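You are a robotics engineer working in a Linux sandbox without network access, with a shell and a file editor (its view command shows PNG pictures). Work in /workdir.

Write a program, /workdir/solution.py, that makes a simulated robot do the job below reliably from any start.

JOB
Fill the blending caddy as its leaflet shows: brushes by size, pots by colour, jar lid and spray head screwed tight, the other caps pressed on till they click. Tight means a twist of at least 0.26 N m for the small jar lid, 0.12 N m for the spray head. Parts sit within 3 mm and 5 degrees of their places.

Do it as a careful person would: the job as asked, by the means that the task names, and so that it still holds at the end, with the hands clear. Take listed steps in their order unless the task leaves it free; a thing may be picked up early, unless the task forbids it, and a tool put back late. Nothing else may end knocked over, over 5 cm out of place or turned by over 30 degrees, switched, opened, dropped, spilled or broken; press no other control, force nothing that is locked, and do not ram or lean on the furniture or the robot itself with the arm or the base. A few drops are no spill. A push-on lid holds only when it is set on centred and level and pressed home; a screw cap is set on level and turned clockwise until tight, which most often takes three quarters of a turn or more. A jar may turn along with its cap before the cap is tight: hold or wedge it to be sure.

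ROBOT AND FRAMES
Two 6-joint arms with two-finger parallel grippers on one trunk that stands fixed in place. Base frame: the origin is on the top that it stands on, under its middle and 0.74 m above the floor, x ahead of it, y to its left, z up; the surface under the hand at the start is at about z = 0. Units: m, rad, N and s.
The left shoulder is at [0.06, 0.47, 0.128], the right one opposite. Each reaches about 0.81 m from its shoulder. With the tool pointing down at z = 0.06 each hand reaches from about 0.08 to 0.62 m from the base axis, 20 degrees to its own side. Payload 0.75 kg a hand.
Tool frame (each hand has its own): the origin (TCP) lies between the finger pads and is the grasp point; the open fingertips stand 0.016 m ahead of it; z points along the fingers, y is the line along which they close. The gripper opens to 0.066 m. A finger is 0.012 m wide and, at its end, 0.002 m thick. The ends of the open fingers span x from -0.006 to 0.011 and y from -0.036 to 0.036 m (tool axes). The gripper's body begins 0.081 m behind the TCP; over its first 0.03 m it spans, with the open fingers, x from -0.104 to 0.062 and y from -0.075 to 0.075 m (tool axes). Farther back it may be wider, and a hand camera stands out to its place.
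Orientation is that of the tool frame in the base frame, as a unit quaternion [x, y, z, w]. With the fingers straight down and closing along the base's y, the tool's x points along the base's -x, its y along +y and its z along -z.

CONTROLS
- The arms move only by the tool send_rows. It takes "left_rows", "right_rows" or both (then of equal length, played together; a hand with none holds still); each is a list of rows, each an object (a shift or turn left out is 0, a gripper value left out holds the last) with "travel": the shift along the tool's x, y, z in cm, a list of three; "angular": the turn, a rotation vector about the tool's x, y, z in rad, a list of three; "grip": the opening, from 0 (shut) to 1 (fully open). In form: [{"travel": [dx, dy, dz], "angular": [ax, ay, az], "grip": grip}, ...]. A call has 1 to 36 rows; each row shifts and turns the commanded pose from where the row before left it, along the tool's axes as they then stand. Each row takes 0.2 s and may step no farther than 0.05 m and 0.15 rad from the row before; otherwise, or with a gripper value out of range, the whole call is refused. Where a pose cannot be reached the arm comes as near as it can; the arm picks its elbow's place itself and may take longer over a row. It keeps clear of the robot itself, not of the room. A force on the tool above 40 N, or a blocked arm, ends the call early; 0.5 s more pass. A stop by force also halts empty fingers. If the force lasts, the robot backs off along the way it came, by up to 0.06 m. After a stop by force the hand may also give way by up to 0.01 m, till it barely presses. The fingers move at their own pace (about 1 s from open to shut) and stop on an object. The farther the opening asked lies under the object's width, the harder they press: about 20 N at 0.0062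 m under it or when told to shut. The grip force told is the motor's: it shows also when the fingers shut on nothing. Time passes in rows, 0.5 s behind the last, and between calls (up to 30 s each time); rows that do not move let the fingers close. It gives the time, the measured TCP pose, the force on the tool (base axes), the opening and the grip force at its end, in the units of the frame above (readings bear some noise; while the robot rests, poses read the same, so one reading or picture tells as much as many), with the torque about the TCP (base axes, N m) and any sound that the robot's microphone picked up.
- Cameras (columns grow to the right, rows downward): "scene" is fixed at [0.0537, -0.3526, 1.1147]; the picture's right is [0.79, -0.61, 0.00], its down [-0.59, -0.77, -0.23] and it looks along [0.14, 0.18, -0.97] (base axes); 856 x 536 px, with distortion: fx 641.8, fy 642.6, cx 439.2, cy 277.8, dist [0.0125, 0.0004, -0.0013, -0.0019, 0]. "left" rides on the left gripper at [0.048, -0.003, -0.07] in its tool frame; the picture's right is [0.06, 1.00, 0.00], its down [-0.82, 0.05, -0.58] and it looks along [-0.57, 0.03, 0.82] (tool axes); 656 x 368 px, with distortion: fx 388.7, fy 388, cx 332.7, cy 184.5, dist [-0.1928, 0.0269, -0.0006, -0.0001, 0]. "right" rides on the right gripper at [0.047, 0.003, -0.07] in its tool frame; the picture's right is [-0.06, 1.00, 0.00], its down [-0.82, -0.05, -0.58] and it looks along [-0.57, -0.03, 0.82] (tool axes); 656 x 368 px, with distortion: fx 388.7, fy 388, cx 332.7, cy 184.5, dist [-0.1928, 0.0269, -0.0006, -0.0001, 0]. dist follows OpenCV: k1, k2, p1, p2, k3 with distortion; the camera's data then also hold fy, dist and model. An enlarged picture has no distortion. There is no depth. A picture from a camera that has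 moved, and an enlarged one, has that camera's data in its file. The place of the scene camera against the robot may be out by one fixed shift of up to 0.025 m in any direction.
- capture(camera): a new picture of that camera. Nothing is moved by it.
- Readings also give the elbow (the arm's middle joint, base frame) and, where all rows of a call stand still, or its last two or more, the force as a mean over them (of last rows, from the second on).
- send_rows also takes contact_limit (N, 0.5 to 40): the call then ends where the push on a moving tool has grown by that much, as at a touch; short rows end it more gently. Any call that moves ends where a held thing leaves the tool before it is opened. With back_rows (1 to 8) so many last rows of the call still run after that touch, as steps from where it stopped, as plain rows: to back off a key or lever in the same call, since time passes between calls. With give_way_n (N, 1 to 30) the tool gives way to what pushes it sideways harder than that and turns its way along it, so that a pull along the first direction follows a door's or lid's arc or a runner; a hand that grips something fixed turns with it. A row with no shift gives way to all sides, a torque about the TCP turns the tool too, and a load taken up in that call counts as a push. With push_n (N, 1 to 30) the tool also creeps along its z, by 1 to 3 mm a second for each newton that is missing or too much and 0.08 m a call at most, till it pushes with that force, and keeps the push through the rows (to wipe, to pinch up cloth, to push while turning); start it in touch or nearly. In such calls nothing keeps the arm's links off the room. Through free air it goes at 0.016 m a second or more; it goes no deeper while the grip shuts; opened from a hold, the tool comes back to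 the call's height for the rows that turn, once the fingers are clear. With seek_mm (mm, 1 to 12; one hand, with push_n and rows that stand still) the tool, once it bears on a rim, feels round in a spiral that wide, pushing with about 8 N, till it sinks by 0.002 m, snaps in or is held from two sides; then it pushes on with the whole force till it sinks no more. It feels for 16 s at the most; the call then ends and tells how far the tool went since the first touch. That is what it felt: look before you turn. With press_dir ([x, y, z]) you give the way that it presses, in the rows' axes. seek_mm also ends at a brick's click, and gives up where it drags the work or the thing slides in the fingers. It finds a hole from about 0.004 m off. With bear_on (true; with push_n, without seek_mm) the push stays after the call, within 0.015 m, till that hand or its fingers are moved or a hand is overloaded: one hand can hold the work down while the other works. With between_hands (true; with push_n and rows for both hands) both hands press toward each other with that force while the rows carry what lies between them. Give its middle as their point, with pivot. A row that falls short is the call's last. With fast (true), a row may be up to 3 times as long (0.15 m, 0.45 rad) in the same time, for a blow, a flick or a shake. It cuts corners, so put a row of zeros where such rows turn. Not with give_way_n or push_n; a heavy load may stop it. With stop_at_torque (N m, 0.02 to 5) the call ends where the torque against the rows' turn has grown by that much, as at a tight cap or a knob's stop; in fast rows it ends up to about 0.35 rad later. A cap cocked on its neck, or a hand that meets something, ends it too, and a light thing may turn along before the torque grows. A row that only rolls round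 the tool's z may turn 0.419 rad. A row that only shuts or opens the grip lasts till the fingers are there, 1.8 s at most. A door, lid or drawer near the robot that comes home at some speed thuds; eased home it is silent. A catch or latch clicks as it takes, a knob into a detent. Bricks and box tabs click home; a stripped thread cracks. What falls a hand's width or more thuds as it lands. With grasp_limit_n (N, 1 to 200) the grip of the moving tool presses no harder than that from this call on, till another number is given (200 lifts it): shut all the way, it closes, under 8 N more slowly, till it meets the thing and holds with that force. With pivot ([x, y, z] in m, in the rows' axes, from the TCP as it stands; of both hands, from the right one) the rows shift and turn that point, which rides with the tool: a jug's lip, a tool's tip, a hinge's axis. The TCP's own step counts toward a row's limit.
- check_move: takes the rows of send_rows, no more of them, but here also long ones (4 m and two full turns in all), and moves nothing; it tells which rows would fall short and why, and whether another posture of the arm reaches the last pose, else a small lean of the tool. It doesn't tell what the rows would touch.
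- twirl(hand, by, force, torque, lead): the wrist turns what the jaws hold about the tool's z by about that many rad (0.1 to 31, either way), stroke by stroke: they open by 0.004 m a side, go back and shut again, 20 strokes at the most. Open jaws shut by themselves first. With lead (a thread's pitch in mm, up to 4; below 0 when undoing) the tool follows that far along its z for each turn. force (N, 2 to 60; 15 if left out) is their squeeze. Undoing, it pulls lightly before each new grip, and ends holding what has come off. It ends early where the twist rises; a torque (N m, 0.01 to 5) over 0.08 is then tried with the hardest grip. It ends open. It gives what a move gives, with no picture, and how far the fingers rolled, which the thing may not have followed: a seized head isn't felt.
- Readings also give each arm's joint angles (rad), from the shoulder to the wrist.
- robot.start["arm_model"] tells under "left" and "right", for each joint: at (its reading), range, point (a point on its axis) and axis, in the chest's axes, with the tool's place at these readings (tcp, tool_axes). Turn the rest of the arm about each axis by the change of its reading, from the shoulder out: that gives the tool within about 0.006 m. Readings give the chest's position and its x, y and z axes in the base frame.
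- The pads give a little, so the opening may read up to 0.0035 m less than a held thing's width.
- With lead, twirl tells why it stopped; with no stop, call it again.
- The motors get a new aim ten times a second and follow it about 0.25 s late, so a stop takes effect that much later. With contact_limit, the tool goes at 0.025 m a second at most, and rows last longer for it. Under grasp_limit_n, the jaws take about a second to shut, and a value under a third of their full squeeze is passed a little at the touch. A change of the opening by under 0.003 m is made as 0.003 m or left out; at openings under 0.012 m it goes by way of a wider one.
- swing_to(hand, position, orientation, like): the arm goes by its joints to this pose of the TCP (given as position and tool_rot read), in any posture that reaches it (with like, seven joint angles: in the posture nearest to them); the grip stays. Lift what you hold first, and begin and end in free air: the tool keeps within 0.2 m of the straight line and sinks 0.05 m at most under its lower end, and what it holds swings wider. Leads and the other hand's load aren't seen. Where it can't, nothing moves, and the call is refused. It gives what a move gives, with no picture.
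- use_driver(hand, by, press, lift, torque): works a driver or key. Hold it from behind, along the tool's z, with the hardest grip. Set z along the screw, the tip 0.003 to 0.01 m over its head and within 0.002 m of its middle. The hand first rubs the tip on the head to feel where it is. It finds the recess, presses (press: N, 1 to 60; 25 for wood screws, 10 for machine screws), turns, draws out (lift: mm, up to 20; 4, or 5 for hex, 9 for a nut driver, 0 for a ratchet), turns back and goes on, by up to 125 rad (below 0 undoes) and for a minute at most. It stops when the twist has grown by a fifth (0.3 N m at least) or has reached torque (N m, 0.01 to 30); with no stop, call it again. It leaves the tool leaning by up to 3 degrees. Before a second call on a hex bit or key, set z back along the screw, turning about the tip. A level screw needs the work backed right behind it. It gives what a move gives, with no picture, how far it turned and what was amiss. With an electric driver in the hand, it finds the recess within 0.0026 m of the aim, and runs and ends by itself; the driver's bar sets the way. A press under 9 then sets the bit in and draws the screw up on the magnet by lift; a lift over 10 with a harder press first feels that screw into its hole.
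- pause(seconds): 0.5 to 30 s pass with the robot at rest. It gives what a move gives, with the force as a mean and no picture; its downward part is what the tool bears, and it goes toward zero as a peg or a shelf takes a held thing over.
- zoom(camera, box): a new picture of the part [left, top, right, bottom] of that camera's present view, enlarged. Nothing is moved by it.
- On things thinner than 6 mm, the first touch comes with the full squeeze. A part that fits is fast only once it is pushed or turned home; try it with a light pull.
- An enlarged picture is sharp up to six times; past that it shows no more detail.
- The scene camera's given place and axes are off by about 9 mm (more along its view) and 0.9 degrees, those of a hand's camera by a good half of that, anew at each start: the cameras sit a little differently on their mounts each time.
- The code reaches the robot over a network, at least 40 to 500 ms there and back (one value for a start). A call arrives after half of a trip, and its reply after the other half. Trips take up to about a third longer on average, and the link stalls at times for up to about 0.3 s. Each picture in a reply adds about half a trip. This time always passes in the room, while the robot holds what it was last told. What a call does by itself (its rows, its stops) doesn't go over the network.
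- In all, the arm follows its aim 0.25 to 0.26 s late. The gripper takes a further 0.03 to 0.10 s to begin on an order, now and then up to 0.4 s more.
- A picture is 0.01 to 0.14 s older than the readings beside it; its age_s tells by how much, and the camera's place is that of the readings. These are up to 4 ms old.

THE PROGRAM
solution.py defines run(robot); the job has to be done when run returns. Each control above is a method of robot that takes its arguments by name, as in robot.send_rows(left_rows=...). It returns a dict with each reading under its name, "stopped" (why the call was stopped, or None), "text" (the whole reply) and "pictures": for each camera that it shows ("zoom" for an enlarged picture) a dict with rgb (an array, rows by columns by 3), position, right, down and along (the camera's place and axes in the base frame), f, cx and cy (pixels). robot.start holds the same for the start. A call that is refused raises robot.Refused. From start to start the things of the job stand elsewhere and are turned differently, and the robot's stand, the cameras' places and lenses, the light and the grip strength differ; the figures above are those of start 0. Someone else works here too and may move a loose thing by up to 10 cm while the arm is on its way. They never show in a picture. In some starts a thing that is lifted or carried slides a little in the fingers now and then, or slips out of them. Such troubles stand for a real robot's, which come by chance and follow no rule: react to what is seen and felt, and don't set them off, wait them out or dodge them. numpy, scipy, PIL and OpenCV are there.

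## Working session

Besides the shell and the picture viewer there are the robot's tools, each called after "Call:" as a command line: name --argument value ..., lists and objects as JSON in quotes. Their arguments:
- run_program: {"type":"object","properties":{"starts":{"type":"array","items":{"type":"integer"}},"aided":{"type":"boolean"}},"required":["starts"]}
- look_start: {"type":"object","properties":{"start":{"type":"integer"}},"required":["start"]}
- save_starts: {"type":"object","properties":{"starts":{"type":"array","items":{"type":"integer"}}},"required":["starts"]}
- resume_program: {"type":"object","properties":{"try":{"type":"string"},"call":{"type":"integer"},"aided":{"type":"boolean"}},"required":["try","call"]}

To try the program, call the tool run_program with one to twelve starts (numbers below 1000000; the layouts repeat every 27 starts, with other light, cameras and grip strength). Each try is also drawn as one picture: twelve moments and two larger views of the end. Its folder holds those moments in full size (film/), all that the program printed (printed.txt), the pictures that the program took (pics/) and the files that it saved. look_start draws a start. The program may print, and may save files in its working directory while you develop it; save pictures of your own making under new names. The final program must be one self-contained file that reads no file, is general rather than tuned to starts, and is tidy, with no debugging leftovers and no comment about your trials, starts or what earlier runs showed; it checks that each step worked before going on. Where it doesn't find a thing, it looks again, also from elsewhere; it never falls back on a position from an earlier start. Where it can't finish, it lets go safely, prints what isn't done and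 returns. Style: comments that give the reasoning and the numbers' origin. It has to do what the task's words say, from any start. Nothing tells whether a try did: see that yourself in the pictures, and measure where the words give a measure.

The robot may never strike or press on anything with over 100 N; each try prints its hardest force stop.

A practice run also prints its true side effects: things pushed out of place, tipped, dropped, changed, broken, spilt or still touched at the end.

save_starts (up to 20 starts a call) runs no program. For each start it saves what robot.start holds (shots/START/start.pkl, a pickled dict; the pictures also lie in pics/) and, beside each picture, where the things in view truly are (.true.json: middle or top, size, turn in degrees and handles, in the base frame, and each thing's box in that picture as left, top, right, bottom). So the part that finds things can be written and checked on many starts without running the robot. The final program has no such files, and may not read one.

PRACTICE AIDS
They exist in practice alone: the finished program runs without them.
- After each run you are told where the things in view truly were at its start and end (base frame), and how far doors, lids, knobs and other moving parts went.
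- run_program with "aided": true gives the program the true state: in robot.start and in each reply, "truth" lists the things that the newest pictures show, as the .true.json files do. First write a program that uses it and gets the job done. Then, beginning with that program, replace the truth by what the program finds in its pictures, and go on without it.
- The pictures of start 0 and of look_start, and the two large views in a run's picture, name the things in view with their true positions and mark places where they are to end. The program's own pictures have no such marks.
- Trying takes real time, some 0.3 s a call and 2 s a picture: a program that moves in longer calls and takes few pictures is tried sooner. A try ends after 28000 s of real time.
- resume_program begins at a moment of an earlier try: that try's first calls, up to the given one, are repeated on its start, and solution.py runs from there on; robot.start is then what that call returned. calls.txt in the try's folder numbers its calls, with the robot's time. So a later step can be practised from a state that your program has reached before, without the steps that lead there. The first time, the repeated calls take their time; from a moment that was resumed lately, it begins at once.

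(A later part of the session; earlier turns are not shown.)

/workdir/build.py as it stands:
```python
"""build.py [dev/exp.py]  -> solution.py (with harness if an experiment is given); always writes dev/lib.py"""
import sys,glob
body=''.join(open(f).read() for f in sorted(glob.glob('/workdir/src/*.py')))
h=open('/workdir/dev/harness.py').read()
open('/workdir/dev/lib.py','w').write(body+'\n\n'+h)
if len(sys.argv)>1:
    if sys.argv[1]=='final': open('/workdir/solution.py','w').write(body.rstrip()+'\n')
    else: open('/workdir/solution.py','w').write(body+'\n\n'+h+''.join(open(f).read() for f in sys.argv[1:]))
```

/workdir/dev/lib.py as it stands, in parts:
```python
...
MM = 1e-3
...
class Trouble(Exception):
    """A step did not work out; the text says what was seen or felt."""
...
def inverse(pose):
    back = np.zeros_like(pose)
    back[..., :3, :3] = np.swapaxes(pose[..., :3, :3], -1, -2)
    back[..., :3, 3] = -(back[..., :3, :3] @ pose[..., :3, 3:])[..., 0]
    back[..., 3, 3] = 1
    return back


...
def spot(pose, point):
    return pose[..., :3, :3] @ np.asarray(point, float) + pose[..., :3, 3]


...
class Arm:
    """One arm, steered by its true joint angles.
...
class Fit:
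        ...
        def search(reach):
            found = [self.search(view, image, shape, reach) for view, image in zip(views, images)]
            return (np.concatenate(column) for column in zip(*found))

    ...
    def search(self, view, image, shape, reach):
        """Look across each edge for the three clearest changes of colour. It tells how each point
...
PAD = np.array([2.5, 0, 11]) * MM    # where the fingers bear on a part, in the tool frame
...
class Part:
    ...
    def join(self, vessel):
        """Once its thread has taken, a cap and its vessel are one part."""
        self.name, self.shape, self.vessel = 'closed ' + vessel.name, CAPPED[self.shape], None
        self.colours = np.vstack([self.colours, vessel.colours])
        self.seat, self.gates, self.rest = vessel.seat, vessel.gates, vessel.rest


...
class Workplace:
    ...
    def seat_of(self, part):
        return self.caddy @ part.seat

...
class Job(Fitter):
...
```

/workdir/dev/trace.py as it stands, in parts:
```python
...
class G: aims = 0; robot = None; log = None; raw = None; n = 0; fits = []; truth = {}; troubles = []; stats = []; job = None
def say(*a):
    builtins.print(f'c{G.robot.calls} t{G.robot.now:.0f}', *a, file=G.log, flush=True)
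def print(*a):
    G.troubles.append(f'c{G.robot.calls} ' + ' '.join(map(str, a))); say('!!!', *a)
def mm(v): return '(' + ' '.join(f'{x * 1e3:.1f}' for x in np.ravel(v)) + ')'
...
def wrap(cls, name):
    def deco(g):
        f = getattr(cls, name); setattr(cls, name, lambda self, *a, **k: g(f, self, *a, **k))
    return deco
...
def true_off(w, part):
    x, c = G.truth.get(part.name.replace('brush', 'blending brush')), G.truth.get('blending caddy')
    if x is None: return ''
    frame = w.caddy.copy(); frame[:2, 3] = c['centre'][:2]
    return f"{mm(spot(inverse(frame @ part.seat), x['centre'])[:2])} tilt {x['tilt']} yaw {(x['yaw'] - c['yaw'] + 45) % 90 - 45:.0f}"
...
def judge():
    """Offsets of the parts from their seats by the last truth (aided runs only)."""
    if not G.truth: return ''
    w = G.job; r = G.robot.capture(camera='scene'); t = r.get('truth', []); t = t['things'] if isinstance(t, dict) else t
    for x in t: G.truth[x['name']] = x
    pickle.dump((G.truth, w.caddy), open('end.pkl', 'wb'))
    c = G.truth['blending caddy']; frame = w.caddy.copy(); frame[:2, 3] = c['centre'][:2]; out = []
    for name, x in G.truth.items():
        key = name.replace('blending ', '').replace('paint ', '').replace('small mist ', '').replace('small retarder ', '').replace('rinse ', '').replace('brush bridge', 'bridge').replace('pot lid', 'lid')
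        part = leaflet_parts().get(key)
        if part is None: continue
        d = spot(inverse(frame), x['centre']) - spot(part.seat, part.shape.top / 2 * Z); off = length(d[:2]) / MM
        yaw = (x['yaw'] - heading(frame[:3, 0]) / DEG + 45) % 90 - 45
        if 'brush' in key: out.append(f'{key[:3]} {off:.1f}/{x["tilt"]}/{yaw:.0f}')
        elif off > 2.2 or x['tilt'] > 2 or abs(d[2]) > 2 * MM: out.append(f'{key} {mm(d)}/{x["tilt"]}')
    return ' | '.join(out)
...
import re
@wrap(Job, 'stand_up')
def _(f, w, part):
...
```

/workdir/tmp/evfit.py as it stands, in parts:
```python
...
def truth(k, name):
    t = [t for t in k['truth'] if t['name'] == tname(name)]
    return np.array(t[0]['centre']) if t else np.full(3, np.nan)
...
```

```bash
cd /workdir; for s in 203 206 208; do echo "#### $s"; grep -E "top |== up|Trouble" runs/063_start$s/log.txt | cut -c1-200 | head -60; done
```

```text
#### 203
c197 t348 !!! Trouble: the right arm was stopped: stopped in row 6 (right hand): the held thing left the tool; the commanded pose is now the measured one.
c485 t705   top black brush m 0.62 lean (1.6 -1.0) spin 0.6 true (0.7 -0.8) tilt 0 yaw 1
c488 t708   top red brush m 0.55 lean (-0.0 -0.1) spin -12.4 ASKEW true (0.6 -0.3) tilt 0 yaw -13
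c491 t711   top blue brush m 0.54 lean (-0.0 -1.8) spin -0.9 true (-0.5 -0.6) tilt 0 yaw 0
c494 t713   top green brush m 0.48 lean (5.2 0.2) spin -0.8 ASKEW true (1.4 0.5) tilt 2 yaw -1
c497 t716   top white brush m 0.47 lean (1.4 -1.2) spin 0.1 true (0.5 -0.2) tilt 0 yaw 1
c497 t716 == up red brush
c514 t736 == up green brush
c534 t758   top black brush m 0.57 lean (-6.5 3.2) spin 1.1 ASKEW true (-3.4 1.0) tilt 2 yaw 1
c537 t761   top red brush m 0.55 lean (0.1 -0.9) spin -0.4 true (-0.4 -0.4) tilt 0 yaw 0
c540 t764   top blue brush m 0.65 lean (-4.3 3.3) spin -0.4 ASKEW true (-2.5 1.3) tilt 2 yaw 0
c543 t766   top green brush m 0.60 lean (-5.4 6.6) spin 1.2 ASKEW true (-2.7 3.3) tilt 3 yaw 0
c546 t769   top white brush m 0.57 lean (-6.3 6.1) spin 0.6 ASKEW true (-2.6 2.7) tilt 3 yaw 0
c546 t769 == up black brush
c565 t798 == up blue brush
c583 t825 == up green brush
c600 t843 == up white brush
c620 t865   top black brush m 0.64 lean (0.9 0.4) spin -0.3 true (1.6 0.3) tilt 0 yaw 0
c623 t868   top red brush m 0.53 lean (4.9 5.2) spin -0.4 ASKEW true (2.4 2.8) tilt 2 yaw 0
c626 t871   top blue brush m 0.54 lean (1.6 9.0) spin -1.4 ASKEW true (1.3 4.5) tilt 3 yaw -2
c629 t874   top green brush m 0.46 lean (7.2 7.6) spin -0.9 ASKEW true (3.3 3.6) tilt 3 yaw -1
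c632 t876   top white brush m 0.51 lean (6.0 7.5) spin -0.4 ASKEW true (2.3 3.8) tilt 3 yaw 0
c632 t876 == up red brush
c649 t896 == up blue brush
c665 t912 == up green brush
c682 t930 == up white brush
c704 t967   top black brush m 0.62 lean (0.5 0.6) spin -0.4 true (0.7 0.2) tilt 0 yaw 0
c707 t970   top red brush m 0.68 lean (0.2 -0.9) spin -0.9 true (0.7 -1.3) tilt 0 yaw 0
c710 t972   top blue brush m 0.69 lean (0.1 0.5) spin -0.4 true (0.5 0.4) tilt 0 yaw 0
c713 t975   top green brush m 0.56 lean (3.6 6.9) spin -0.4 ASKEW true (2.4 2.6) tilt 3 yaw -1
c716 t978   top white brush m 0.59 lean (5.0 -4.9) spin 0.6 ASKEW true (1.6 -1.1) tilt 2 yaw 1
c716 t978 == up green brush
c734 t1007 == up white brush
c755 t1042   top black brush m 0.64 lean (1.9 1.0) spin -0.4 true (1.7 0.2) tilt 0 yaw 0
c758 t1045   top red brush m 0.64 lean (1.2 8.1) spin 0.1 ASKEW true (0.4 3.7) tilt 2 yaw 0
c761 t1048   top blue brush m 0.67 lean (0.4 0.2) spin -0.4 true (-0.4 0.4) tilt 0 yaw 0
c764 t1050   top green brush m 0.58 lean (1.6 0.6) spin 0.1 true (1.5 0.6) tilt 0 yaw 0
c767 t1053   top white brush m 0.64 lean (-3.8 2.6) spin -0.4 ASKEW true (-1.6 2.7) tilt 2 yaw 0
c767 t1053 == up red brush
c785 t1080 == up white brush
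c804 t1101   top black brush m 0.68 lean (1.7 0.4) spin -0.4 true (0.7 0.2) tilt 0 yaw 0
c807 t1104   top red brush m 0.55 lean (1.9 -1.1) spin -0.4 true (1.6 -1.3) tilt 0 yaw 0
c810 t1107   top blue brush m 0.57 lean (-0.4 -0.2) spin 0.7 true (0.4 0.4) tilt 0 yaw 0
c813 t1110   top green brush m 0.48 lean (1.4 -1.2) spin 0.2 true (1.5 -0.5) tilt 0 yaw 0
c816 t1113   top white brush m 0.51 lean (8.4 -9.0) spin -0.2 ASKEW true (3.5 -2.2) tilt 4 yaw 0
c816 t1113 == up white brush
c837 t1147   top black brush m 0.63 lean (-0.0 0.0) spin -0.4 true (0.7 0.2) tilt 0 yaw 0
c840 t1150   top red brush m 0.67 lean (0.3 -0.4) spin -0.4 true (0.7 -1.3) tilt 0 yaw 0
c843 t1153   top blue brush m 0.65 lean (0.5 0.4) spin -0.4 true (-0.4 0.4) tilt 0 yaw 0
c846 t1156   top green brush m 0.61 lean (1.2 -0.5) spin 0.1 true (1.6 -0.4) tilt 0 yaw 0
c849 t1158   top white brush m 0.59 lean (8.1 0.8) spin -0.4 ASKEW true (2.5 0.9) tilt 3 yaw 0
c849 t1158 == up white brush
c872 t1192   top black brush m 0.69 lean (-2.9 -6.5) spin 0.1 ASKEW true (-1.2 -2.9) tilt 2 yaw 0
c875 t1196   top red brush m 0.67 lean (0.5 0.7) spin -0.4 true (0.7 -0.4) tilt 1 yaw 0
c878 t1198   top blue brush m 0.69 lean (0.1 0.8) spin -0.4 true (0.5 0.4) tilt 0 yaw 0
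c881 t1201   top green brush m 0.59 lean (1.1 -0.6) spin -0.4 true (0.6 -0.5) tilt 0 yaw 0
c884 t1204   top white brush m 0.58 lean (-0.0 -1.1) spin 1.6 true (-0.5 -0.3) tilt 0 yaw 2
#### 206
c442 t612   top black brush m 0.71 lean (1.2 -1.5) spin 2.0 true (1.0 -1.4) tilt 0 yaw 1
c445 t615   top red brush m 0.67 lean (1.0 -0.7) spin 4.9 ASKEW true (0.0 -0.9) tilt 0 yaw 6
c448 t618   top blue brush m 0.70 lean (-0.6 6.5) spin 0.5 ASKEW true (0.1 2.4) tilt 2 yaw 0
c451 t620   top green brush m 0.67 lean (-4.8 4.6) spin -0.5 ASKEW true (-1.9 2.6) tilt 2 yaw -1
c454 t622   top white brush m 0.64 lean (-2.4 4.7) spin 0.4 ASKEW true (-1.9 2.7) tilt 2 yaw 0
c454 t622 == up red brush
c473 t642 == up blue brush
c490 t659 == up green brush
c508 t677 == up white brush
c528 t698   top black brush m 0.70 lean (2.3 7.1) spin 0.4 ASKEW true (1.2 2.5) tilt 2 yaw 1
c531 t701   top red brush m 0.64 lean (5.3 6.4) spin 1.9 ASKEW true (2.2 3.0) tilt 3 yaw 2
c534 t704   top blue brush m 0.70 lean (5.7 4.9) spin -3.6 ASKEW true (3.2 2.4) tilt 2 yaw -4
c537 t706   top green brush m 0.64 lean (0.6 7.4) spin -0.1 ASKEW true (1.1 3.6) tilt 3 yaw 0
c540 t708   top white brush m 0.59 lean (7.3 6.8) spin 0.3 ASKEW true (3.2 3.6) tilt 3 yaw 0
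c540 t708 == up black brush
c559 t735 == up red brush
c578 t763 == up blue brush
c595 t780 == up green brush
c612 t797 == up white brush
c635 t833   top black brush m 0.72 lean (-7.3 -0.8) spin -0.1 ASKEW true (-2.9 -1.5) tilt 3 yaw 0
c638 t836   top red brush m 0.69 lean (-7.6 3.8) spin -0.6 ASKEW true (-2.8 1.1) tilt 3 yaw -1
c641 t838   top blue brush m 0.67 lean (1.4 6.5) spin -1.7 ASKEW true (0.2 2.5) tilt 2 yaw -2
c644 t841   top green brush m 0.68 lean (-5.8 5.5) spin 0.4 ASKEW true (-2.8 2.8) tilt 2 yaw 0
c647 t843   top white brush m 0.59 lean (-9.4 1.6) spin -0.1 ASKEW true (-2.9 1.7) tilt 3 yaw 0
c647 t843 == up black brush
c664 t862 == up red brush
c684 t891 == up blue brush
c702 t908 == up green brush
c719 t925 == up white brush
c741 t947   top black brush m 0.76 lean (1.8 0.3) spin -0.5 true (1.0 -0.4) tilt 0 yaw -1
c744 t950   top red brush m 0.61 lean (3.3 7.7) spin -0.1 ASKEW true (2.1 3.0) tilt 3 yaw 0
c747 t953   top blue brush m 0.68 lean (2.7 8.2) spin -0.6 ASKEW true (1.1 3.4) tilt 3 yaw 0
c750 t955   top green brush m 0.68 lean (-4.0 5.7) spin -0.1 ASKEW true (-0.9 3.6) tilt 2 yaw -1
c753 t958   top white brush m 0.65 lean (6.1 6.7) spin 0.3 ASKEW true (3.2 3.6) tilt 3 yaw 1
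c753 t958 == up red brush
c770 t976 == up blue brush
c786 t992 == up green brush
c804 t1010 == up white brush
c824 t1043   top black brush m 0.72 lean (0.2 1.1) spin -0.7 true (1.2 -0.6) tilt 0 yaw -1
c827 t1046   top red brush m 0.71 lean (-4.4 7.9) spin 0.3 ASKEW true (-1.7 3.1) tilt 3 yaw 0
c830 t1049   top blue brush m 0.67 lean (-4.9 6.7) spin -0.6 ASKEW true (-1.7 2.5) tilt 3 yaw 0
c833 t1052   top green brush m 0.55 lean (-8.4 -3.5) spin -0.2 ASKEW true (-2.9 -1.3) tilt 3 yaw 1
c836 t1054   top white brush m 0.49 lean (-6.1 -0.9) spin -0.6 ASKEW true (-3.0 -0.3) tilt 2 yaw 0
c836 t1054 == up red brush
c853 t1079 == up blue brush
c870 t1095 == up green brush
c889 t1113 == up white brush
c913 t1150   top black brush m 0.72 lean (1.4 1.2) spin -0.6 true (1.1 -0.5) tilt 0 yaw 0
c916 t1153   top red brush m 0.71 lean (-0.5 9.2) spin -0.6 ASKEW true (0.2 3.1) tilt 3 yaw 0
c919 t1156   top blue brush m 0.62 lean (1.1 0.3) spin 0.4 true (1.1 0.4) tilt 0 yaw 0
c922 t1158   top green brush m 0.66 lean (-3.9 9.5) spin -0.1 ASKEW true (-0.7 4.7) tilt 4 yaw 0
c925 t1160   top white brush m 0.63 lean (7.2 1.5) spin -1.1 ASKEW true (3.1 1.6) tilt 2 yaw -1
c925 t1160 == up red brush
c943 t1186 == up green brush
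c960 t1203 == up white brush
c983 t1238   top black brush m 0.69 lean (2.5 1.1) spin -0.6 true (1.2 -0.6) tilt 0 yaw 0
c986 t1241   top red brush m 0.71 lean (-0.4 8.0) spin -0.1 ASKEW true (0.3 3.0) tilt 2 yaw 0
c989 t1244   top blue brush m 0.61 lean (1.3 0.3) spin -0.1 true (1.1 0.4) tilt 0 yaw 0
c992 t1246   top green brush m 0.56 lean (1.4 -0.2) spin -0.1 true (1.1 -0.4) tilt 0 yaw 1
c995 t1248   top white brush m 0.52 lean (1.8 -0.4) spin -0.2 true (1.2 0.8) tilt 0 yaw 0
#### 208
c439 t769   top black brush m 0.70 lean (-1.2 -1.4) spin 0.5 true (-0.3 -1.8) tilt 0 yaw 1
c442 t773   top red brush m 0.64 lean (-0.6 -1.3) spin 1.4 true (0.7 -1.3) tilt 0 yaw 1
c445 t777   top blue brush m 0.58 lean (-0.8 -0.7) spin 0.9 true (0.7 -0.9) tilt 0 yaw 0
c448 t781   top green brush m 0.44 lean (1.0 -1.6) spin -1.6 true (0.7 -0.4) tilt 0 yaw -1
c451 t785   top white brush m 0.34 lean (-1.2 -1.1) spin -7.1 ASKEW true (-0.2 -0.0) tilt 0 yaw -6
c451 t785 == up white brush
c471 t814   top black brush m 0.65 lean (-0.7 -1.3) spin 0.4 true (-0.3 -1.9) tilt 0 yaw 1
c474 t819   top red brush m 0.59 lean (-0.2 -0.8) spin 1.5 true (0.7 -1.3) tilt 0 yaw 1
c477 t823   top blue brush m 0.51 lean (0.2 7.1) spin 0.4 ASKEW true (0.8 3.1) tilt 2 yaw 0
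c480 t827   top green brush m 0.45 lean (1.2 5.9) spin -1.0 ASKEW true (1.7 3.5) tilt 2 yaw -1
c483 t830   top white brush m 0.43 lean (-0.3 -0.0) spin -0.0 true (0.7 0.9) tilt 1 yaw 1
c483 t830 == up blue brush
c500 t855 == up green brush
c520 t881   top black brush m 0.63 lean (8.5 3.8) spin -0.0 ASKEW true (4.7 0.2) tilt 3 yaw 1
c523 t886   top red brush m 0.54 lean (3.5 7.4) spin 0.4 ASKEW true (1.7 2.7) tilt 3 yaw 1
c526 t890   top blue brush m 0.52 lean (-0.6 6.6) spin -1.5 ASKEW true (0.8 3.1) tilt 2 yaw -2
c529 t894   top green brush m 0.45 lean (0.7 -0.2) spin 0.9 true (1.7 -0.5) tilt 1 yaw 0
c532 t898   top white brush m 0.42 lean (-3.7 -4.8) spin -0.6 ASKEW true (-0.3 -1.0) tilt 2 yaw 0
c532 t898 == up black brush
c549 t926 == up red brush
c567 t950 == up blue brush
c584 t972 == up white brush
c603 t999   top black brush m 0.62 lean (-4.3 4.9) spin 0.5 ASKEW true (-1.3 2.2) tilt 2 yaw 0
c606 t1003   top red brush m 0.57 lean (-6.6 7.4) spin -0.5 ASKEW true (-1.3 2.7) tilt 3 yaw -1
c609 t1007   top blue brush m 0.54 lean (-0.4 -0.8) spin 0.4 true (0.7 0.1) tilt 0 yaw 0
c612 t1011   top green brush m 0.47 lean (-8.1 8.3) spin 0.5 ASKEW true (-2.2 4.6) tilt 4 yaw 0
c615 t1015   top white brush m 0.47 lean (-1.1 7.8) spin -0.1 ASKEW true (-1.2 4.0) tilt 3 yaw 1
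c615 t1015 == up black brush
c631 t1041 == up red brush
c648 t1063 == up green brush
c665 t1086 == up white brush
c685 t1113   top black brush m 0.67 lean (7.2 5.3) spin -0.6 ASKEW true (3.7 1.1) tilt 3 yaw 0
c688 t1117   top red brush m 0.57 lean (1.2 8.0) spin -0.5 ASKEW true (1.7 3.7) tilt 3 yaw -1
c691 t1121   top blue brush m 0.54 lean (0.4 -0.2) spin -0.1 true (0.7 0.1) tilt 0 yaw 0
c694 t1125   top green brush m 0.47 lean (1.3 5.6) spin 0.4 ASKEW true (1.8 3.6) tilt 2 yaw 0
c697 t1129   top white brush m 0.46 lean (6.6 6.9) spin -0.1 ASKEW true (3.8 3.9) tilt 3 yaw 0
c697 t1129 == up black brush
c713 t1155 == up red brush
c731 t1179 == up green brush
c748 t1202 == up white brush
c769 t1230   top black brush m 0.65 lean (-0.4 -0.6) spin 0.4 true (-0.2 -0.9) tilt 0 yaw 0
c772 t1234   top red brush m 0.63 lean (-5.8 8.9) spin -0.5 ASKEW true (-1.2 3.7) tilt 4 yaw -1
c775 t1238   top blue brush m 0.59 lean (-0.4 -1.0) spin 0.4 true (0.7 0.1) tilt 0 yaw 0
c778 t1242   top green brush m 0.49 lean (-5.8 5.8) spin -1.0 ASKEW true (-2.2 3.6) tilt 3 yaw 0
c781 t1246   top white brush m 0.40 lean (-9.0 -1.3) spin -3.1 ASKEW true (-3.2 2.0) tilt 4 yaw -2
c781 t1246 == up red brush
c799 t1273 == up green brush
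c818 t1297 == up white brush
c838 t1324   top black brush m 0.66 lean (0.7 7.0) spin 1.0 ASKEW true (0.7 2.2) tilt 2 yaw 1
c841 t1329   top red brush m 0.57 lean (0.5 8.1) spin 0.5 ASKEW true (0.7 3.7) tilt 3 yaw 0
c844 t1333   top blue brush m 0.56 lean (-0.4 -0.9) spin 0.5 true (0.7 0.1) tilt 0 yaw 0
c847 t1337   top green brush m 0.45 lean (-7.2 -0.9) spin -0.1 ASKEW true (-2.3 0.6) tilt 3 yaw 0
c850 t1341   top white brush m 0.30 lean (-3.4 -4.1) spin 3.4 ASKEW true (-1.2 0.0) tilt 2 yaw 3
c850 t1341 == up black brush
c869 t1375 == up red brush
c888 t1409 == up green brush
c906 t1432 == up white brush
c927 t1461   top black brush m 0.65 lean (-7.0 -3.4) spin -0.1 ASKEW true (-2.2 -1.9) tilt 2 yaw 0
c930 t1465   top red brush m 0.59 lean (-3.5 5.8) spin -1.0 ASKEW true (-0.3 1.7) tilt 2 yaw -1
c933 t1470   top blue brush m 0.54 lean (-0.2 -0.8) spin -0.0 true (0.7 0.1) tilt 0 yaw 0
```

```bash
cd /workdir; cat dev/harness.py | head -70; ls runs/063_start206/*.pkl runs/063_start208/*.pkl; grep -n "straighten" runs/063_start20[368]/log.txt; sed -n '455,475p' runs/063_start206/raw.txt | cut -c1-170; head -3 runs/063_start206/calls.txt
```

```text
# ---- development harness (not part of the final program) ----
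import pickle, time, traceback, os, zlib
np.set_printoptions(precision=4, suppress=True, linewidth=180)


class Spy:
    def __init__(self, robot, calls=0):
        self.robot, self.calls, self.start, self.Refused = robot, calls, robot.start, robot.Refused
        self.t0, self.spent, self.now, self.last, self.pics = time.time(), 0, 0, robot.start, 0

    def __getattr__(self, name):
        def call(**kw):
            self.calls += 1
            t = time.time()
            r = getattr(self.robot, name)(**kw)
            self.spent += time.time() - t
            self.now = r.get('time', self.now); self.last = r
            self.pics += name in ('capture', 'zoom')
            return r
        return call

    def stamp(self):
        return f'[c{self.calls} p{self.pics} sim {self.now:.0f} real {time.time() - self.t0:.0f} wait {self.spent:.0f}]'


SHAPES = {**BRUSHES, 'cjar': CAPPED[JAR_LID], 'cbottle': CAPPED[SPRAY_HEAD]}
LOGN = [0]; FITS = []
def overlay(v, shape, pose, im=None, col=(0, 255, 0)):
    if im is None: im = (np.clip(v.smooth(.5) / 215, 0, 1) ** .75 * 255).astype(np.uint8)
    e = shape.edges(spot(inverse(pose), v.eye)); px, _, vis = e.seen_from(v, pose)
    for p in px[vis]: cv2.circle(im, tuple(np.rint(p * 8).astype(int)), 6, col, -1, cv2.LINE_AA, 3)
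    return im
_fit_init = Fit.__init__
def _fit(self, views, *a, **k):
    _fit_init(self, views, *a, **k); self.views = views
Fit.__init__ = _fit


def freeze(o, memo=None):
    """Plain-data copy of the program's objects."""
    memo = {} if memo is None else memo
    if id(o) in memo: return memo[id(o)][0]
    if isinstance(o, Spy): return {'__class': 'robot'}
    if type(o).__module__ == Spy.__module__:
        for k, v in list(globals().items()) + [(('SHAPES', k), v) for k, v in globals().get('SHAPES', {}).items()]:
            if v is o: return {'__class': 'global', 'name': k}
        d = {'__class': type(o).__name__}; memo[id(o)] = d, o
        for k, v in vars(o).items():
            if k == 'fingers': continue
            d[k] = {'__class': 'png', 'data': cv2.imencode('.png', v)[1].tobytes()} if k == 'rgb' else freeze(v, memo)
        return d
    if isinstance(o, dict): return {k: freeze(v, memo) for k, v in o.items()}
    if isinstance(o, (list, tuple)): return type(o)(freeze(v, memo) for v in o)
    return o


def thaw(d, robot=None, memo=None, top=True):
    memo = {} if memo is None else memo
    def go(d):
        if id(d) in memo: return memo[id(d)]
        if isinstance(d, dict) and '__class' in d:
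            c = d['__class']
            if c == 'robot': return robot
            if c == 'png': return cv2.imdecode(np.frombuffer(d['data'], np.uint8), 1)
            if c == 'global': return SHAPES[d['name'][1]] if isinstance(d['name'], tuple) else globals()[d['name']]
            o = object.__new__(globals()[c if c not in ('Workplace', 'Hands') else 'Job']); memo[id(d)] = o
            for k, v in d.items():
                if k not in ('__class', 'eye'): setattr(o, k, go(v))
            return o
        if isinstance(d, dict): return {k: go(v) for k, v in d.items()}
runs/063_start206/end.pkl
runs/063_start206/kept.pkl
runs/063_start206/w125.pkl
runs/063_start206/w188.pkl
runs/063_start206/w250.pkl
runs/063_start206/w311.pkl
runs/063_start206/w374.pkl
runs/063_start206/w439.pkl
runs/063_start206/w94.pkl
runs/063_start208/end.pkl
runs/063_start208/kept.pkl
runs/063_start208/w126.pkl
runs/063_start208/w187.pkl
runs/063_start208/w249.pkl
runs/063_start208/w310.pkl
runs/063_start208/w372.pkl
runs/063_start208/w436.pkl
runs/063_start208/w95.pkl
runs/063_start203/log.txt:72:c482 t700 == straighten
runs/063_start206/log.txt:63:c439 t608 == straighten
runs/063_start208/log.txt:63:c436 t764 == straighten
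c545 t721.5 r send_poses at (395.4 -276.0 127.9) miss (-0.2 -1.5 -1.9) F [4.8, 0.4, -1.8] M [-0.07, -0.04, -0.08] w 31.3 0.1 
c546 t722.3 r send_poses at (393.3 -272.8 128.2) miss (-0.8 -0.4 0.0) F [-3.2, -1.5, -1.7] M [0.0, 0.01, 0.19] w 31.3 0.0 
c547 t723.1 r send_poses at (394.0 -270.7 127.5) miss (1.2 -0.4 0.9) F [3.6, -0.4, 1.6] M [-0.14, -0.01, -0.01] w 31.3 0.1 
c548 t724.0 r send_poses at (392.9 -270.4 126.8) miss (0.1 -0.1 0.3) F [4.2, 0.5, 1.0] M [-0.11, 0.07, -0.04] w 31.3 0.1 
c549 t725.0 r grip at (392.3 -270.6 126.5) miss (-0.5 -0.3 -0.1) F [2.7, 0.4, 0.7] M [-0.1, 0.06, 0.08] w 16.5 33.2 
c550 t725.8 r send_poses at (392.6 -270.5 130.8) miss (0.3 0.1 0.3) F [1.1, -0.5, -5.1] M [-0.03, -0.09, -0.06] w 16.5 32.8 
c551 t726.6 r send_poses at (390.2 -270.7 130.7) miss (0.6 -1.3 -0.2) F [9.6, -0.3, -1.9] M [0.08, 0.16, 0.0] w 16.5 33.1 
c552 t727.4 r send_poses at (389.2 -269.3 130.7) miss (-0.4 0.2 -0.2) F [9.1, 0.5, -2.5] M [0.11, 0.01, 0.09] w 16.5 32.8 
c553 t728.2 r send_poses at (389.3 -269.3 129.6) miss (-0.4 0.2 0.9) F [-6.8, -1.0, 0.2] M [-0.14, -0.01, -0.09] w 16.5 33.1 
c554 t729.0 r send_poses at (389.8 -269.4 126.8) miss (0.1 0.1 0.1) F [2.4, -0.4, 3.8] M [-0.19, 0.13, 0.05] w 16.5 33.2 
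c555 t729.8 r send_poses at (389.9 -269.1 126.6) miss (0.2 0.3 2.0) F [-4.3, -0.8, 5.4] M [-0.21, -0.1, -0.07] w 16.5 33.5 
c556 t730.6 r send_poses at (389.9 -269.1 126.6) miss (0.2 0.4 3.0) F [-0.7, -0.6, 5.8] M [-0.19, 0.11, 0.06] w 16.5 32.8 
c557 t731.5 r send_poses at (389.7 -269.6 126.6) miss (0.0 -0.1 -0.0) F [2.7, 0.2, -2.9] M [0.18, -0.07, -0.02] w 16.5 33.6 
c558 t733.3 r grip at (390.0 -269.6 126.6) miss (0.3 -0.1 -0.1) F [1.7, 0.4, -0.3] M [-0.01, 0.14, 0.04] w 31.5 0.0 
c559 t734.9 r send_poses at (414.5 -308.8 158.9) miss (0.9 -0.8 0.9) F [-9.1, 1.1, -0.6] M [0.09, -0.17, -0.08] w 31.5 0.1 
c560 t743.4 r send_poses at (344.3 -233.0 306.4) miss (19.3 -33.2 155.0) F [4.7, 6.5, 3.0] M [0.04, 0.11, -0.12] w 28.5 0.1 
c561 t747.0 r send_poses at (325.1 -202.0 149.3) miss (0.2 -2.2 -2.1) F [1.3, 1.7, 3.3] M [-0.12, 0.1, -0.11] w 28.5 0.0 
c563 t748.7 r send_poses at (366.1 -205.9 129.0) miss (0.7 -1.7 -1.2) F [-4.3, -5.6, 2.1] M [-0.1, 0.01, -0.15] w 28.5 0.0 
c564 t749.5 r send_poses at (368.1 -204.8 128.1) miss (0.1 -0.3 -0.8) F [-3.6, -4.1, -0.1] M [-0.07, 0.03, -0.15] w 28.5 0.1 
c565 t750.3 r send_poses at (370.8 -205.5 127.8) miss (0.1 -0.7 0.2) F [-3.8, -5.7, 1.1] M [-0.1, -0.01, -0.07] w 28.5 0.0 
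c566 t751.1 r send_poses at (374.0 -205.5 126.6) miss (0.7 -0.5 0.5) F [-4.4, -4.6, 1.4] M [-0.09, 0.03, -0.08] w 28.5 0.1 
1 1.1 s swing_to
2 2.7 s send_rows
3 3.5 s swing_to
```

```bash
cd /workdir; cat > dev/e18.py <<'EOF'
RESUME = '/workdir/runs/063_start208/w436.pkl'
WATCH = [False]
_tr = Arm.take_readings
def take_readings(arm, r):
    _tr(arm, r)
    if WATCH[0]:
        t = G.robot.robot.capture(camera='scene').get('truth', []); t = t['things'] if isinstance(t, dict) else t
        t = {x['name']: x for x in t}; w = G.job; out = []
        for x in t.values(): G.truth[x['name']] = x
        c = G.truth['blending caddy']
        for p in w.parts.values():
            key = p.name.replace('brush', 'blending brush').replace('bridge', 'brush bridge')
            if ('brush' in p.name or p.name == 'bridge'):
                if key in t:
                    x = t[key]; d = spot(inverse(w.seat_of(p)), x['centre']) / MM; out.append(f'{p.name[:3]} {d[0]:.0f},{d[1]:.0f}' + (f',z{d[2] - p.shape.top / 2e-3:.0f}' if abs(d[2] - p.shape.top / 2e-3) > 1.6 else '') + f'/{x["tilt"]}')
                else: out.append('-')
        say(f'    {sys._getframe(3).f_code.co_name[:6]} w{arm.opening * 1e3:.0f} tcp', mm(spot(inverse(w.caddy), spot(arm.tool, PAD))), ' '.join(out), np.rint(np.array(c['centre'][:2]) * 1e3))
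Arm.take_readings = take_readings
@wrap(Job, 'stand_up')
def _(f, w, part):
    WATCH[0] = True
    try: f(w, part)
    finally: WATCH[0] = False
ATTEMPTS = 3
_fill = Job.fill
def fill(w, parts=None):
    if parts is None: raise Trouble('enough')
    _fill(w, parts)
Job.fill = fill
EOF
python3 build.py dev/trace.py dev/e18.py
```

```text
(no output)
```

Call:
resume_program --try "063_start208" --call 436 --aided true

```text
start 208: the program ran to its end; ended at 910 s after 115 calls; force stops 0; side effects: none; picture: runs/064_start208/film.png
truly, at the start (base frame, m): blending caddy middle [0.295, -0.22, 0.045], turned -90.0 degrees; white paint pot middle [0.269, -0.024, 0.022], turned -86.0 degrees; teal paint pot middle [0.083, -0.102, 0.022], turned 5.0 degrees; blue paint pot middle [0.18, -0.028, 0.022], turned -113.0 degrees; purple paint pot middle [0.292, 0.037, 0.022], turned -88.0 degrees; small mist bottle middle [0.538, 0.07, 0.037], turned -86.0 degrees; small retarder jar middle [0.405, 0.142, 0.031], turned -79.0 degrees; rinse cup middle [0.127, 0.05, 0.033], turned 81.0 degrees; brush bridge middle [0.345, -0.405, 0.005], turned 0.0 degrees; white blending brush middle [0.298, -0.564, 0.018], turned 90.0 degrees; green blending brush middle [0.298, -0.461, 0.019], turned 90.0 degrees; blue blending brush middle [0.301, -0.671, 0.02], turned 90.0 degrees; red blending brush middle [0.303, -0.514, 0.021], turned 90.0 degrees; black blending brush middle [0.306, -0.618, 0.021], turned 90.0 degrees; white pot lid middle [0.245, 0.111, 0.006], turned -125.0 degrees; teal pot lid middle [0.334, -0.031, 0.006], turned -83.0 degrees
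truly, at the end (base frame, m): blending caddy middle [0.295, -0.22, 0.045], turned -90.0 degrees; white paint pot middle [0.269, -0.024, 0.022], turned -86.0 degrees; teal paint pot middle [0.083, -0.102, 0.022], turned 5.0 degrees; blue paint pot middle [0.18, -0.028, 0.022], turned -113.0 degrees; purple paint pot middle [0.292, 0.037, 0.022], turned -88.0 degrees; small mist bottle middle [0.538, 0.07, 0.037], turned -86.0 degrees; small retarder jar middle [0.405, 0.142, 0.031], turned -79.0 degrees; rinse cup middle [0.127, 0.05, 0.033], turned 81.0 degrees; brush bridge middle [0.37, -0.219, 0.079], turned -90.0 degrees; white blending brush middle [0.37, -0.126, 0.116], turned 91.0 degrees; green blending brush middle [0.373, -0.164, 0.117], turned 89.0 degrees; blue blending brush middle [0.373, -0.204, 0.119], turned 90.0 degrees; red blending brush middle [0.373, -0.254, 0.122], turned 91.0 degrees; black blending brush middle [0.369, -0.309, 0.124], turned 91.0 degrees; white pot lid middle [0.245, 0.111, 0.006], turned -125.0 degrees; teal pot lid middle [0.334, -0.031, 0.006], turned -83.0 degrees
white pot (-97.2 40.9 -11.5)/0 | teal pot (-87.0 -145.9 -11.5)/0 | blue pot (-226.1 -48.2 -11.5)/0 | purple pot (-356.0 64.5 -11.5)/0 | bottle (-197.7 242.8 -11.5)/0 | jar (-360.9 110.4 -11.6)/0 | cup (-361.6 -168.4 -11.6)/0 | whi 1.9/0/0 | gre 3.9/2/-2 | blu 3.2/3/-1 | red 2.8/2/0 | bla 1.9/0/0 | white lid (-232.5 18.2 -46.6)/0 | teal lid (-155.6 105.8 -46.6)/0
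[c518 p33 sim 909 real 149 wait 89] cpu 19 | ~whi ~whi ~red ~blu ~gre
c516 Giving up: enough.
c517 Not done: red brush (askew), blue brush (askew), green brush (askew), cup, jar, bottle, jar lid, spray head, overcap, purple pot, blue pot, teal pot, white pot, purple lid, blue lid, teal lid, white lid.
```

```bash
cd /workdir; cut -c1-190 runs/064_start208/log.txt | sed 's/ t[0-9]* / /' | sed -n '7,62p'
```

```text
c445   top blue brush m 0.57 lean (-0.8 -0.8) spin 0.4 true (0.7 -0.9) tilt 0 yaw 0
c447   caddy 254/266 seat moved (0.2 0.1 -0.0)
c448   top green brush m 0.31 lean (0.3 -1.3) spin -0.6 true (0.7 -0.4) tilt 0 yaw -1
c450   caddy 235/252 seat moved (0.2 -0.1 -0.0)
c451   top white brush m 0.28 lean (-1.0 -1.4) spin -7.1 ASKEW true (-0.3 -0.1) tilt 0 yaw -6
c451 == up white brush
c451  take white brush right lean -55 head -30 w 10.2 gap 7.0 at (370.1 -120.1 11.6)
c452     follow w25 tcp (-123.4 39.6 156.0) bri 3,-2/0 bla 3,-4/0 red 4,-3/0 blu 4,-3/0 gre 4,-2/0 whi 3,-2/0 [ 295. -220.]
c453   sight 54/67 merit 0.63 moved (-1.3 0.7 -0.2) turned (-0.0 0.0 -0.0)
c454     follow w25 tcp (-101.1 67.3 128.3) bri 3,-2/0 bla 3,-4/0 red 4,-3/0 blu 4,-3/0 gre 4,-2/0 whi 3,-2/0 [ 295. -220.]
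c455     guide w25 tcp (-100.1 68.8 127.3) bri 3,-2/0 bla 3,-4/0 red 4,-3/0 blu 4,-3/0 gre 4,-2/0 whi 3,-2/0 [ 295. -220.]
c456     guide w25 tcp (-97.4 71.0 125.4) bri 3,-2/0 bla 3,-4/0 red 4,-3/0 blu 4,-3/0 gre 4,-2/0 whi 3,-2/0 [ 295. -220.]
c457     guide w25 tcp (-96.5 73.3 124.8) bri 3,-2/0 bla 3,-4/0 red 4,-3/0 blu 4,-3/0 gre 4,-2/0 whi 3,-2/0 [ 295. -220.]
c458     _ w9 tcp (-96.0 73.6 124.5) bri 3,-2/0 bla 3,-4/0 red 4,-3/0 blu 4,-3/0 gre 4,-2/0 whi 3,-2/0 [ 295. -220.]
c458   held w 8.8 off (-1.2 0.0 -0.5) ease 1.0
c459     guide w9 tcp (-96.2 73.2 127.4) bri 3,-2/0 bla 3,-4/0 red 4,-3/0 blu 4,-3/0 gre 4,-2/0 whi 3,-2,z3/0 [ 295. -220.]
c460     guide w9 tcp (-94.9 75.7 128.1) bri 3,-2/0 bla 3,-4/0 red 4,-3/0 blu 4,-3/0 gre 4,-2/0 whi 4,-0,z3/1 [ 295. -220.]
c461     guide w9 tcp (-95.4 75.0 128.6) bri 3,-2/0 bla 3,-4/0 red 4,-3/0 blu 4,-3/0 gre 4,-2/0 whi 4,-0,z4/0 [ 295. -220.]
c462     guide w9 tcp (-94.9 74.6 127.0) bri 3,-2/0 bla 3,-4/0 red 4,-3/0 blu 4,-3/0 gre 4,-2/0 whi 4,-1/1 [ 295. -220.]
c463     guide w9 tcp (-95.4 74.6 125.1) bri 3,-2/0 bla 3,-4/0 red 4,-3/0 blu 4,-3/0 gre 4,-2/0 whi 3,-1/0 [ 295. -220.]
c464     guide w9 tcp (-95.4 75.1 124.5) bri 3,-2/0 bla 3,-4/0 red 4,-3/0 blu 4,-3/0 gre 4,-2/0 whi 4,-0/0 [ 295. -220.]
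c465     guide w9 tcp (-95.2 75.3 124.6) bri 3,-2/0 bla 3,-4/0 red 4,-3/0 blu 4,-3/0 gre 4,-2/0 whi 4,-0/0 [ 295. -220.]
c466     guide w9 tcp (-95.2 74.5 124.6) bri 3,-2/0 bla 3,-4/0 red 4,-3/0 blu 4,-3/0 gre 4,-2/0 whi 4,-1/1 [ 295. -220.]
c466   descend touch 4 -> 0.0 side (-0.2 -0.0)
c467     releas w24 tcp (-95.1 74.4 124.8) bri 3,-2/0 bla 3,-4/0 red 4,-3/0 blu 4,-3/0 gre 4,-2/0 whi 1,2/4 [ 295. -220.]
c468     follow w24 tcp (-117.3 36.5 156.5) bri 3,-2/0 bla 3,-4/0 red 4,-3/0 blu 4,-3/0 gre 4,-2/0 whi 1,2/4 [ 295. -220.]
c470   caddy 193/201 seat moved (-0.7 -0.1 -0.0)
c471   top black brush m 0.63 lean (-0.3 -1.3) spin 0.4 true (-0.3 -1.9) tilt 0 yaw 1
c473   caddy 266/273 seat moved (0.4 0.1 0.0)
c474   top red brush m 0.61 lean (-0.2 -1.4) spin 1.4 true (0.7 -1.3) tilt 0 yaw 1
c476   caddy 224/236 seat moved (-0.3 -0.2 0.0)
c477   top blue brush m 0.55 lean (-0.4 -0.6) spin 0.4 true (0.7 -0.9) tilt 0 yaw 0
c479   caddy 245/260 seat moved (0.2 -0.0 -0.0)
c480   top green brush m 0.46 lean (0.5 -1.5) spin -1.0 true (0.7 -0.5) tilt 0 yaw -1
c482   caddy 223/240 seat moved (0.3 0.2 0.0)
c483   top white brush m 0.48 lean (-5.8 7.6) spin -0.5 ASKEW true (-2.2 3.9) tilt 4 yaw 1
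c483 == up white brush
c483  take white brush right lean -55 head -30 w 10.2 gap 7.0 at (368.8 -122.2 11.7)
c484     follow w24 tcp (-121.8 42.7 156.7) bri 3,-2/0 bla 3,-4/0 red 4,-3/0 blu 4,-3/0 gre 4,-2/0 whi 1,2/4 [ 295. -220.]
c485   sight 52/68 merit 0.64 moved (-0.8 0.9 -0.1) turned (-0.1 0.1 0.1)
c486     follow w24 tcp (-102.2 72.2 129.0) bri 3,-2/0 bla 3,-4/0 red 4,-3/0 blu 4,-3/0 gre 4,-2/0 whi 1,2/4 [ 295. -220.]
c487     guide w24 tcp (-101.3 73.7 127.9) bri 3,-2/0 bla 3,-4/0 red 4,-3/0 blu 4,-3/0 gre 4,-2/0 whi 1,2/4 [ 295. -220.]
c488     guide w24 tcp (-100.0 75.6 124.9) bri 3,-2/0 bla 3,-4/0 red 4,-3/0 blu 4,-3/0 gre 4,-2/0 whi 1,2/4 [ 295. -220.]
c489     guide w24 tcp (-98.3 77.3 123.2) bri 3,-2/0 bla 3,-4/0 red 4,-3/0 blu 4,-3/0 gre 4,-2/0 whi 1,2/4 [ 295. -220.]
c490     _ w9 tcp (-98.2 77.5 123.3) bri 3,-2/0 bla 3,-4/0 red 4,-3/0 blu 3,-3/0 gre 4,-2/0 whi 1,2/4 [ 295. -220.]
c490   held w 8.8 off (0.3 0.0 -0.5) ease 1.0
c491     guide w9 tcp (-97.8 77.7 126.0) bri 3,-2/0 bla 3,-4/0 red 4,-3/0 blu 3,-3/0 gre 4,-2/0 whi 2,2,z3/4 [ 295. -220.]
c492     guide w9 tcp (-96.0 75.3 127.1) bri 3,-2/0 bla 3,-4/0 red 4,1/2 blu 3,1/3 gre 5,2/2 whi 3,0,z4/1 [ 295. -220.]
c493     guide w9 tcp (-94.9 74.9 128.1) bri 3,-2/0 bla 3,-4/0 red 4,1/2 blu 3,1/3 gre 5,2/2 whi 4,0,z5/0 [ 295. -220.]
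c494     guide w9 tcp (-96.3 75.3 127.4) bri 3,-2/0 bla 3,-4/0 red 4,1/2 blu 3,1/3 gre 5,2/2 whi 3,0,z4/0 [ 295. -220.]
c495     guide w9 tcp (-96.4 75.0 125.7) bri 3,-2/0 bla 3,-4/0 red 4,1/2 blu 3,1/3 gre 5,2/2 whi 3,0,z2/0 [ 295. -220.]
c496     guide w9 tcp (-94.5 74.3 123.1) bri 3,-2/0 bla 3,-4/0 red 4,1/2 blu 3,1/3 gre 5,2/2 whi 4,-1/0 [ 295. -220.]
c497     guide w9 tcp (-95.4 74.5 122.9) bri 3,-2/0 bla 3,-4/0 red 4,1/2 blu 3,1/3 gre 5,2/2 whi 3,0/1 [ 295. -220.]
c498     guide w9 tcp (-95.6 74.7 122.9) bri 3,-2/0 bla 3,-4/0 red 4,1/2 blu 3,1/3 gre 5,2/2 whi 3,0/1 [ 295. -220.]
c499     guide w9 tcp (-96.0 74.9 123.1) bri 3,-2/0 bla 3,-4/0 red 4,1/2 blu 3,1/3 gre 5,2/2 whi 3,0/1 [ 295. -220.]
c499   descend touch 4 -> -0.5 side (0.4 0.0)
```

```bash
cd /workdir; cat > tmp/tp.py <<'EOF'
import re, sys, glob, numpy as np
allup = []; alld = []
for d in sorted(sum([glob.glob(f'/workdir/runs/{r}_start*') for r in sys.argv[1:]], [])):
    last = {}; up = []; down = []; first = []
    for l in open(d + '/log.txt'):
        m = re.search(r'top (\w+) brush m [\d.]+ lean \((\S+) (\S+)\) spin (\S+).*true \((\S+) (\S+)\) tilt (\d+)', l)
        if not m: continue
        v = np.array(m.groups()[1:], float); n = m[1]
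        if n not in last: first.append(f'{v[0]:.0f},{v[1]:.0f}')
        if n in last and np.hypot(*(v - last[n])[:2]) < 1.8: continue
        last[n] = v
        (up if v[5] <= 1 else down).append(v)
    if not up: continue
    up, down = np.array(up), np.array(down).reshape(-1, 6); allup += list(up); alld += list(down)
    print(d[-12:], 'up', len(up), up[:, [0, 1, 3, 4]].mean(0).round(1), 'down', len(down), '+y', int((down[:, 1] > 2).sum()), '-y', int((down[:, 1] < -2).sum()), '+x', int((down[:, 0] > 2).sum()), '-x', int((down[:, 0] < -2).sum()), 'first', ' '.join(first))
allup, alld = np.array(allup), np.array(alld)
print('up mean', allup.mean(0).round(2), 'sd', allup.std(0).round(2))
a = np.degrees(np.arctan2(alld[:, 1], alld[:, 0])); r = np.hypot(alld[:, 0], alld[:, 1]); rt = np.hypot(alld[:, 3], alld[:, 4])
for c in range(-180, 180, 30):
    k = abs((a - c + 180) % 360 - 180) < 15
    if k.any(): print(c, k.sum(), np.median(r[k]).round(1), np.median(rt[k]).round(1), alld[k, 5].mean().round(1))
EOF
python3 tmp/tp.py 062 063
```

```text
062_start191 up 9 [ 0.3 -0.3 -0.2 -0.2] down 10 +y 5 -y 3 +x 5 -x 3 first 3,7 -1,-0 0,0 6,5 0,-0
062_start193 up 6 [ 0.6 -1.2 -0.2 -1.4] down 1 +y 0 -y 0 +x 0 -x 1 first -8,1 1,-2 -0,-2 1,-2 -0,-2
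062_start196 up 5 [-0.1 -0.9 -0.6 -0.7] down 1 +y 0 -y 1 +x 0 -x 0 first 0,-9 -1,-1 -1,-1 -1,-1 1,-1
062_start199 up 7 [ 1.3 -0.3  1.3  0.3] down 3 +y 2 -y 1 +x 2 -x 0 first -1,8 1,0 0,0 2,-0 1,-1
062_start200 up 5 [-0.4 -1.  -0.6 -1.5] down 0 +y 0 -y 0 +x 0 -x 0 first -1,-1 -1,-2 0,-1 -0,0 -0,-1
062_start203 up 20 [ 0.6 -0.   1.1 -0.3] down 32 +y 17 -y 10 +x 12 -x 11 first 1,-1 1,5 6,3 -5,0 -4,-2
062_start204 up 5 [ 1.2 -1.7  1.8 -1.4] down 0 +y 0 -y 0 +x 0 -x 0 first 2,-2 1,-1 0,-1 2,-2 1,-2
062_start206 up 17 [ 0.7 -0.8  0.7 -0.8] down 32 +y 15 -y 9 +x 12 -x 16 first 6,2 6,-2 4,4 1,-1 3,-2
062_start207 up 15 [ 0.4 -1.1 -0.3 -0.6] down 18 +y 9 -y 7 +x 8 -x 5 first 0,-1 -1,-1 -0,-1 -0,-1 1,-0
062_start208 up 18 [0.2 0.  0.5 0.2] down 30 +y 23 -y 1 +x 8 -x 11 first 0,-1 -7,3 -1,-0 2,5 4,4
062_start210 up 7 [ 0.3 -1.1  0.9 -0.9] down 19 +y 12 -y 5 +x 6 -x 8 first 3,4 -2,6 -1,-1 1,-1 5,5
063_start199 up 5 [ 1.  -0.6  0.8 -0. ] down 12 +y 7 -y 5 +x 5 -x 5 first -0,8 0,6 6,-3 3,7 4,5
063_start203 up 12 [ 0.8 -0.5  0.7 -0.4] down 16 +y 11 -y 3 +x 8 -x 6 first 2,-1 -0,-0 -0,-2 5,0 1,-1
063_start206 up 7 [ 1.2 -0.5  0.8 -0.4] down 25 +y 20 -y 1 +x 8 -x 13 first 1,-2 1,-1 -1,6 -5,5 -2,5
063_start207 up 11 [-0.1 -0.4 -0.6 -0.3] down 13 +y 12 -y 0 +x 5 -x 2 first -1,-1 -0,-1 -0,-1 -1,-1 -0,0
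063_start208 up 9 [-0.2 -1.   0.5 -0.6] down 22 +y 17 -y 3 +x 4 -x 11 first -1,-1 -1,-1 -1,-1 1,-2 -1,-1
063_start210 up 11 [ 0.8 -0.9  1.6 -0.9] down 20 +y 13 -y 3 +x 9 -x 9 first 7,0 -1,-2 -0,-2 -1,6 1,-0
063_start211 up 5 [ 0.6 -0.7  1.1 -0.8] down 0 +y 0 -y 0 +x 0 -x 0 first 1,-0 0,-1 1,-1 2,0 -1,-1
063_start212 up 12 [ 0.4 -0.4 -0.2 -0.4] down 15 +y 12 -y 1 +x 8 -x 3 first 5,1 -0,-1 5,2 -1,-0 1,-0
063_start213 up 8 [-0.5 -0.4  0.  -0.4] down 20 +y 6 -y 11 +x 15 -x 2 first -1,-1 4,3 -1,-1 -1,-1 -1,-1
063_start214 up 8 [ 0.6 -0.6  0.3  0.1] down 4 +y 2 -y 0 +x 2 -x 1 first 3,6 0,0 0,-0 0,-0 2,-2
up mean [ 0.45 -0.59 -0.28  0.46 -0.48  0.14] sd [1.14 1.08 2.22 1.07 0.97 0.35]
-180 20 7.1 3.2 2.5
-150 16 9.2 3.5 2.9
-120 14 6.9 3.2 2.4
-90 11 8.3 3.9 2.6
-60 10 8.1 3.6 2.5
-30 15 7.9 3.7 2.5
0 20 7.1 3.2 2.4
30 34 7.5 3.6 2.6
60 42 7.5 3.6 2.5
90 49 7.4 3.5 2.4
120 38 8.3 3.2 2.7
150 22 7.2 2.8 2.2
```

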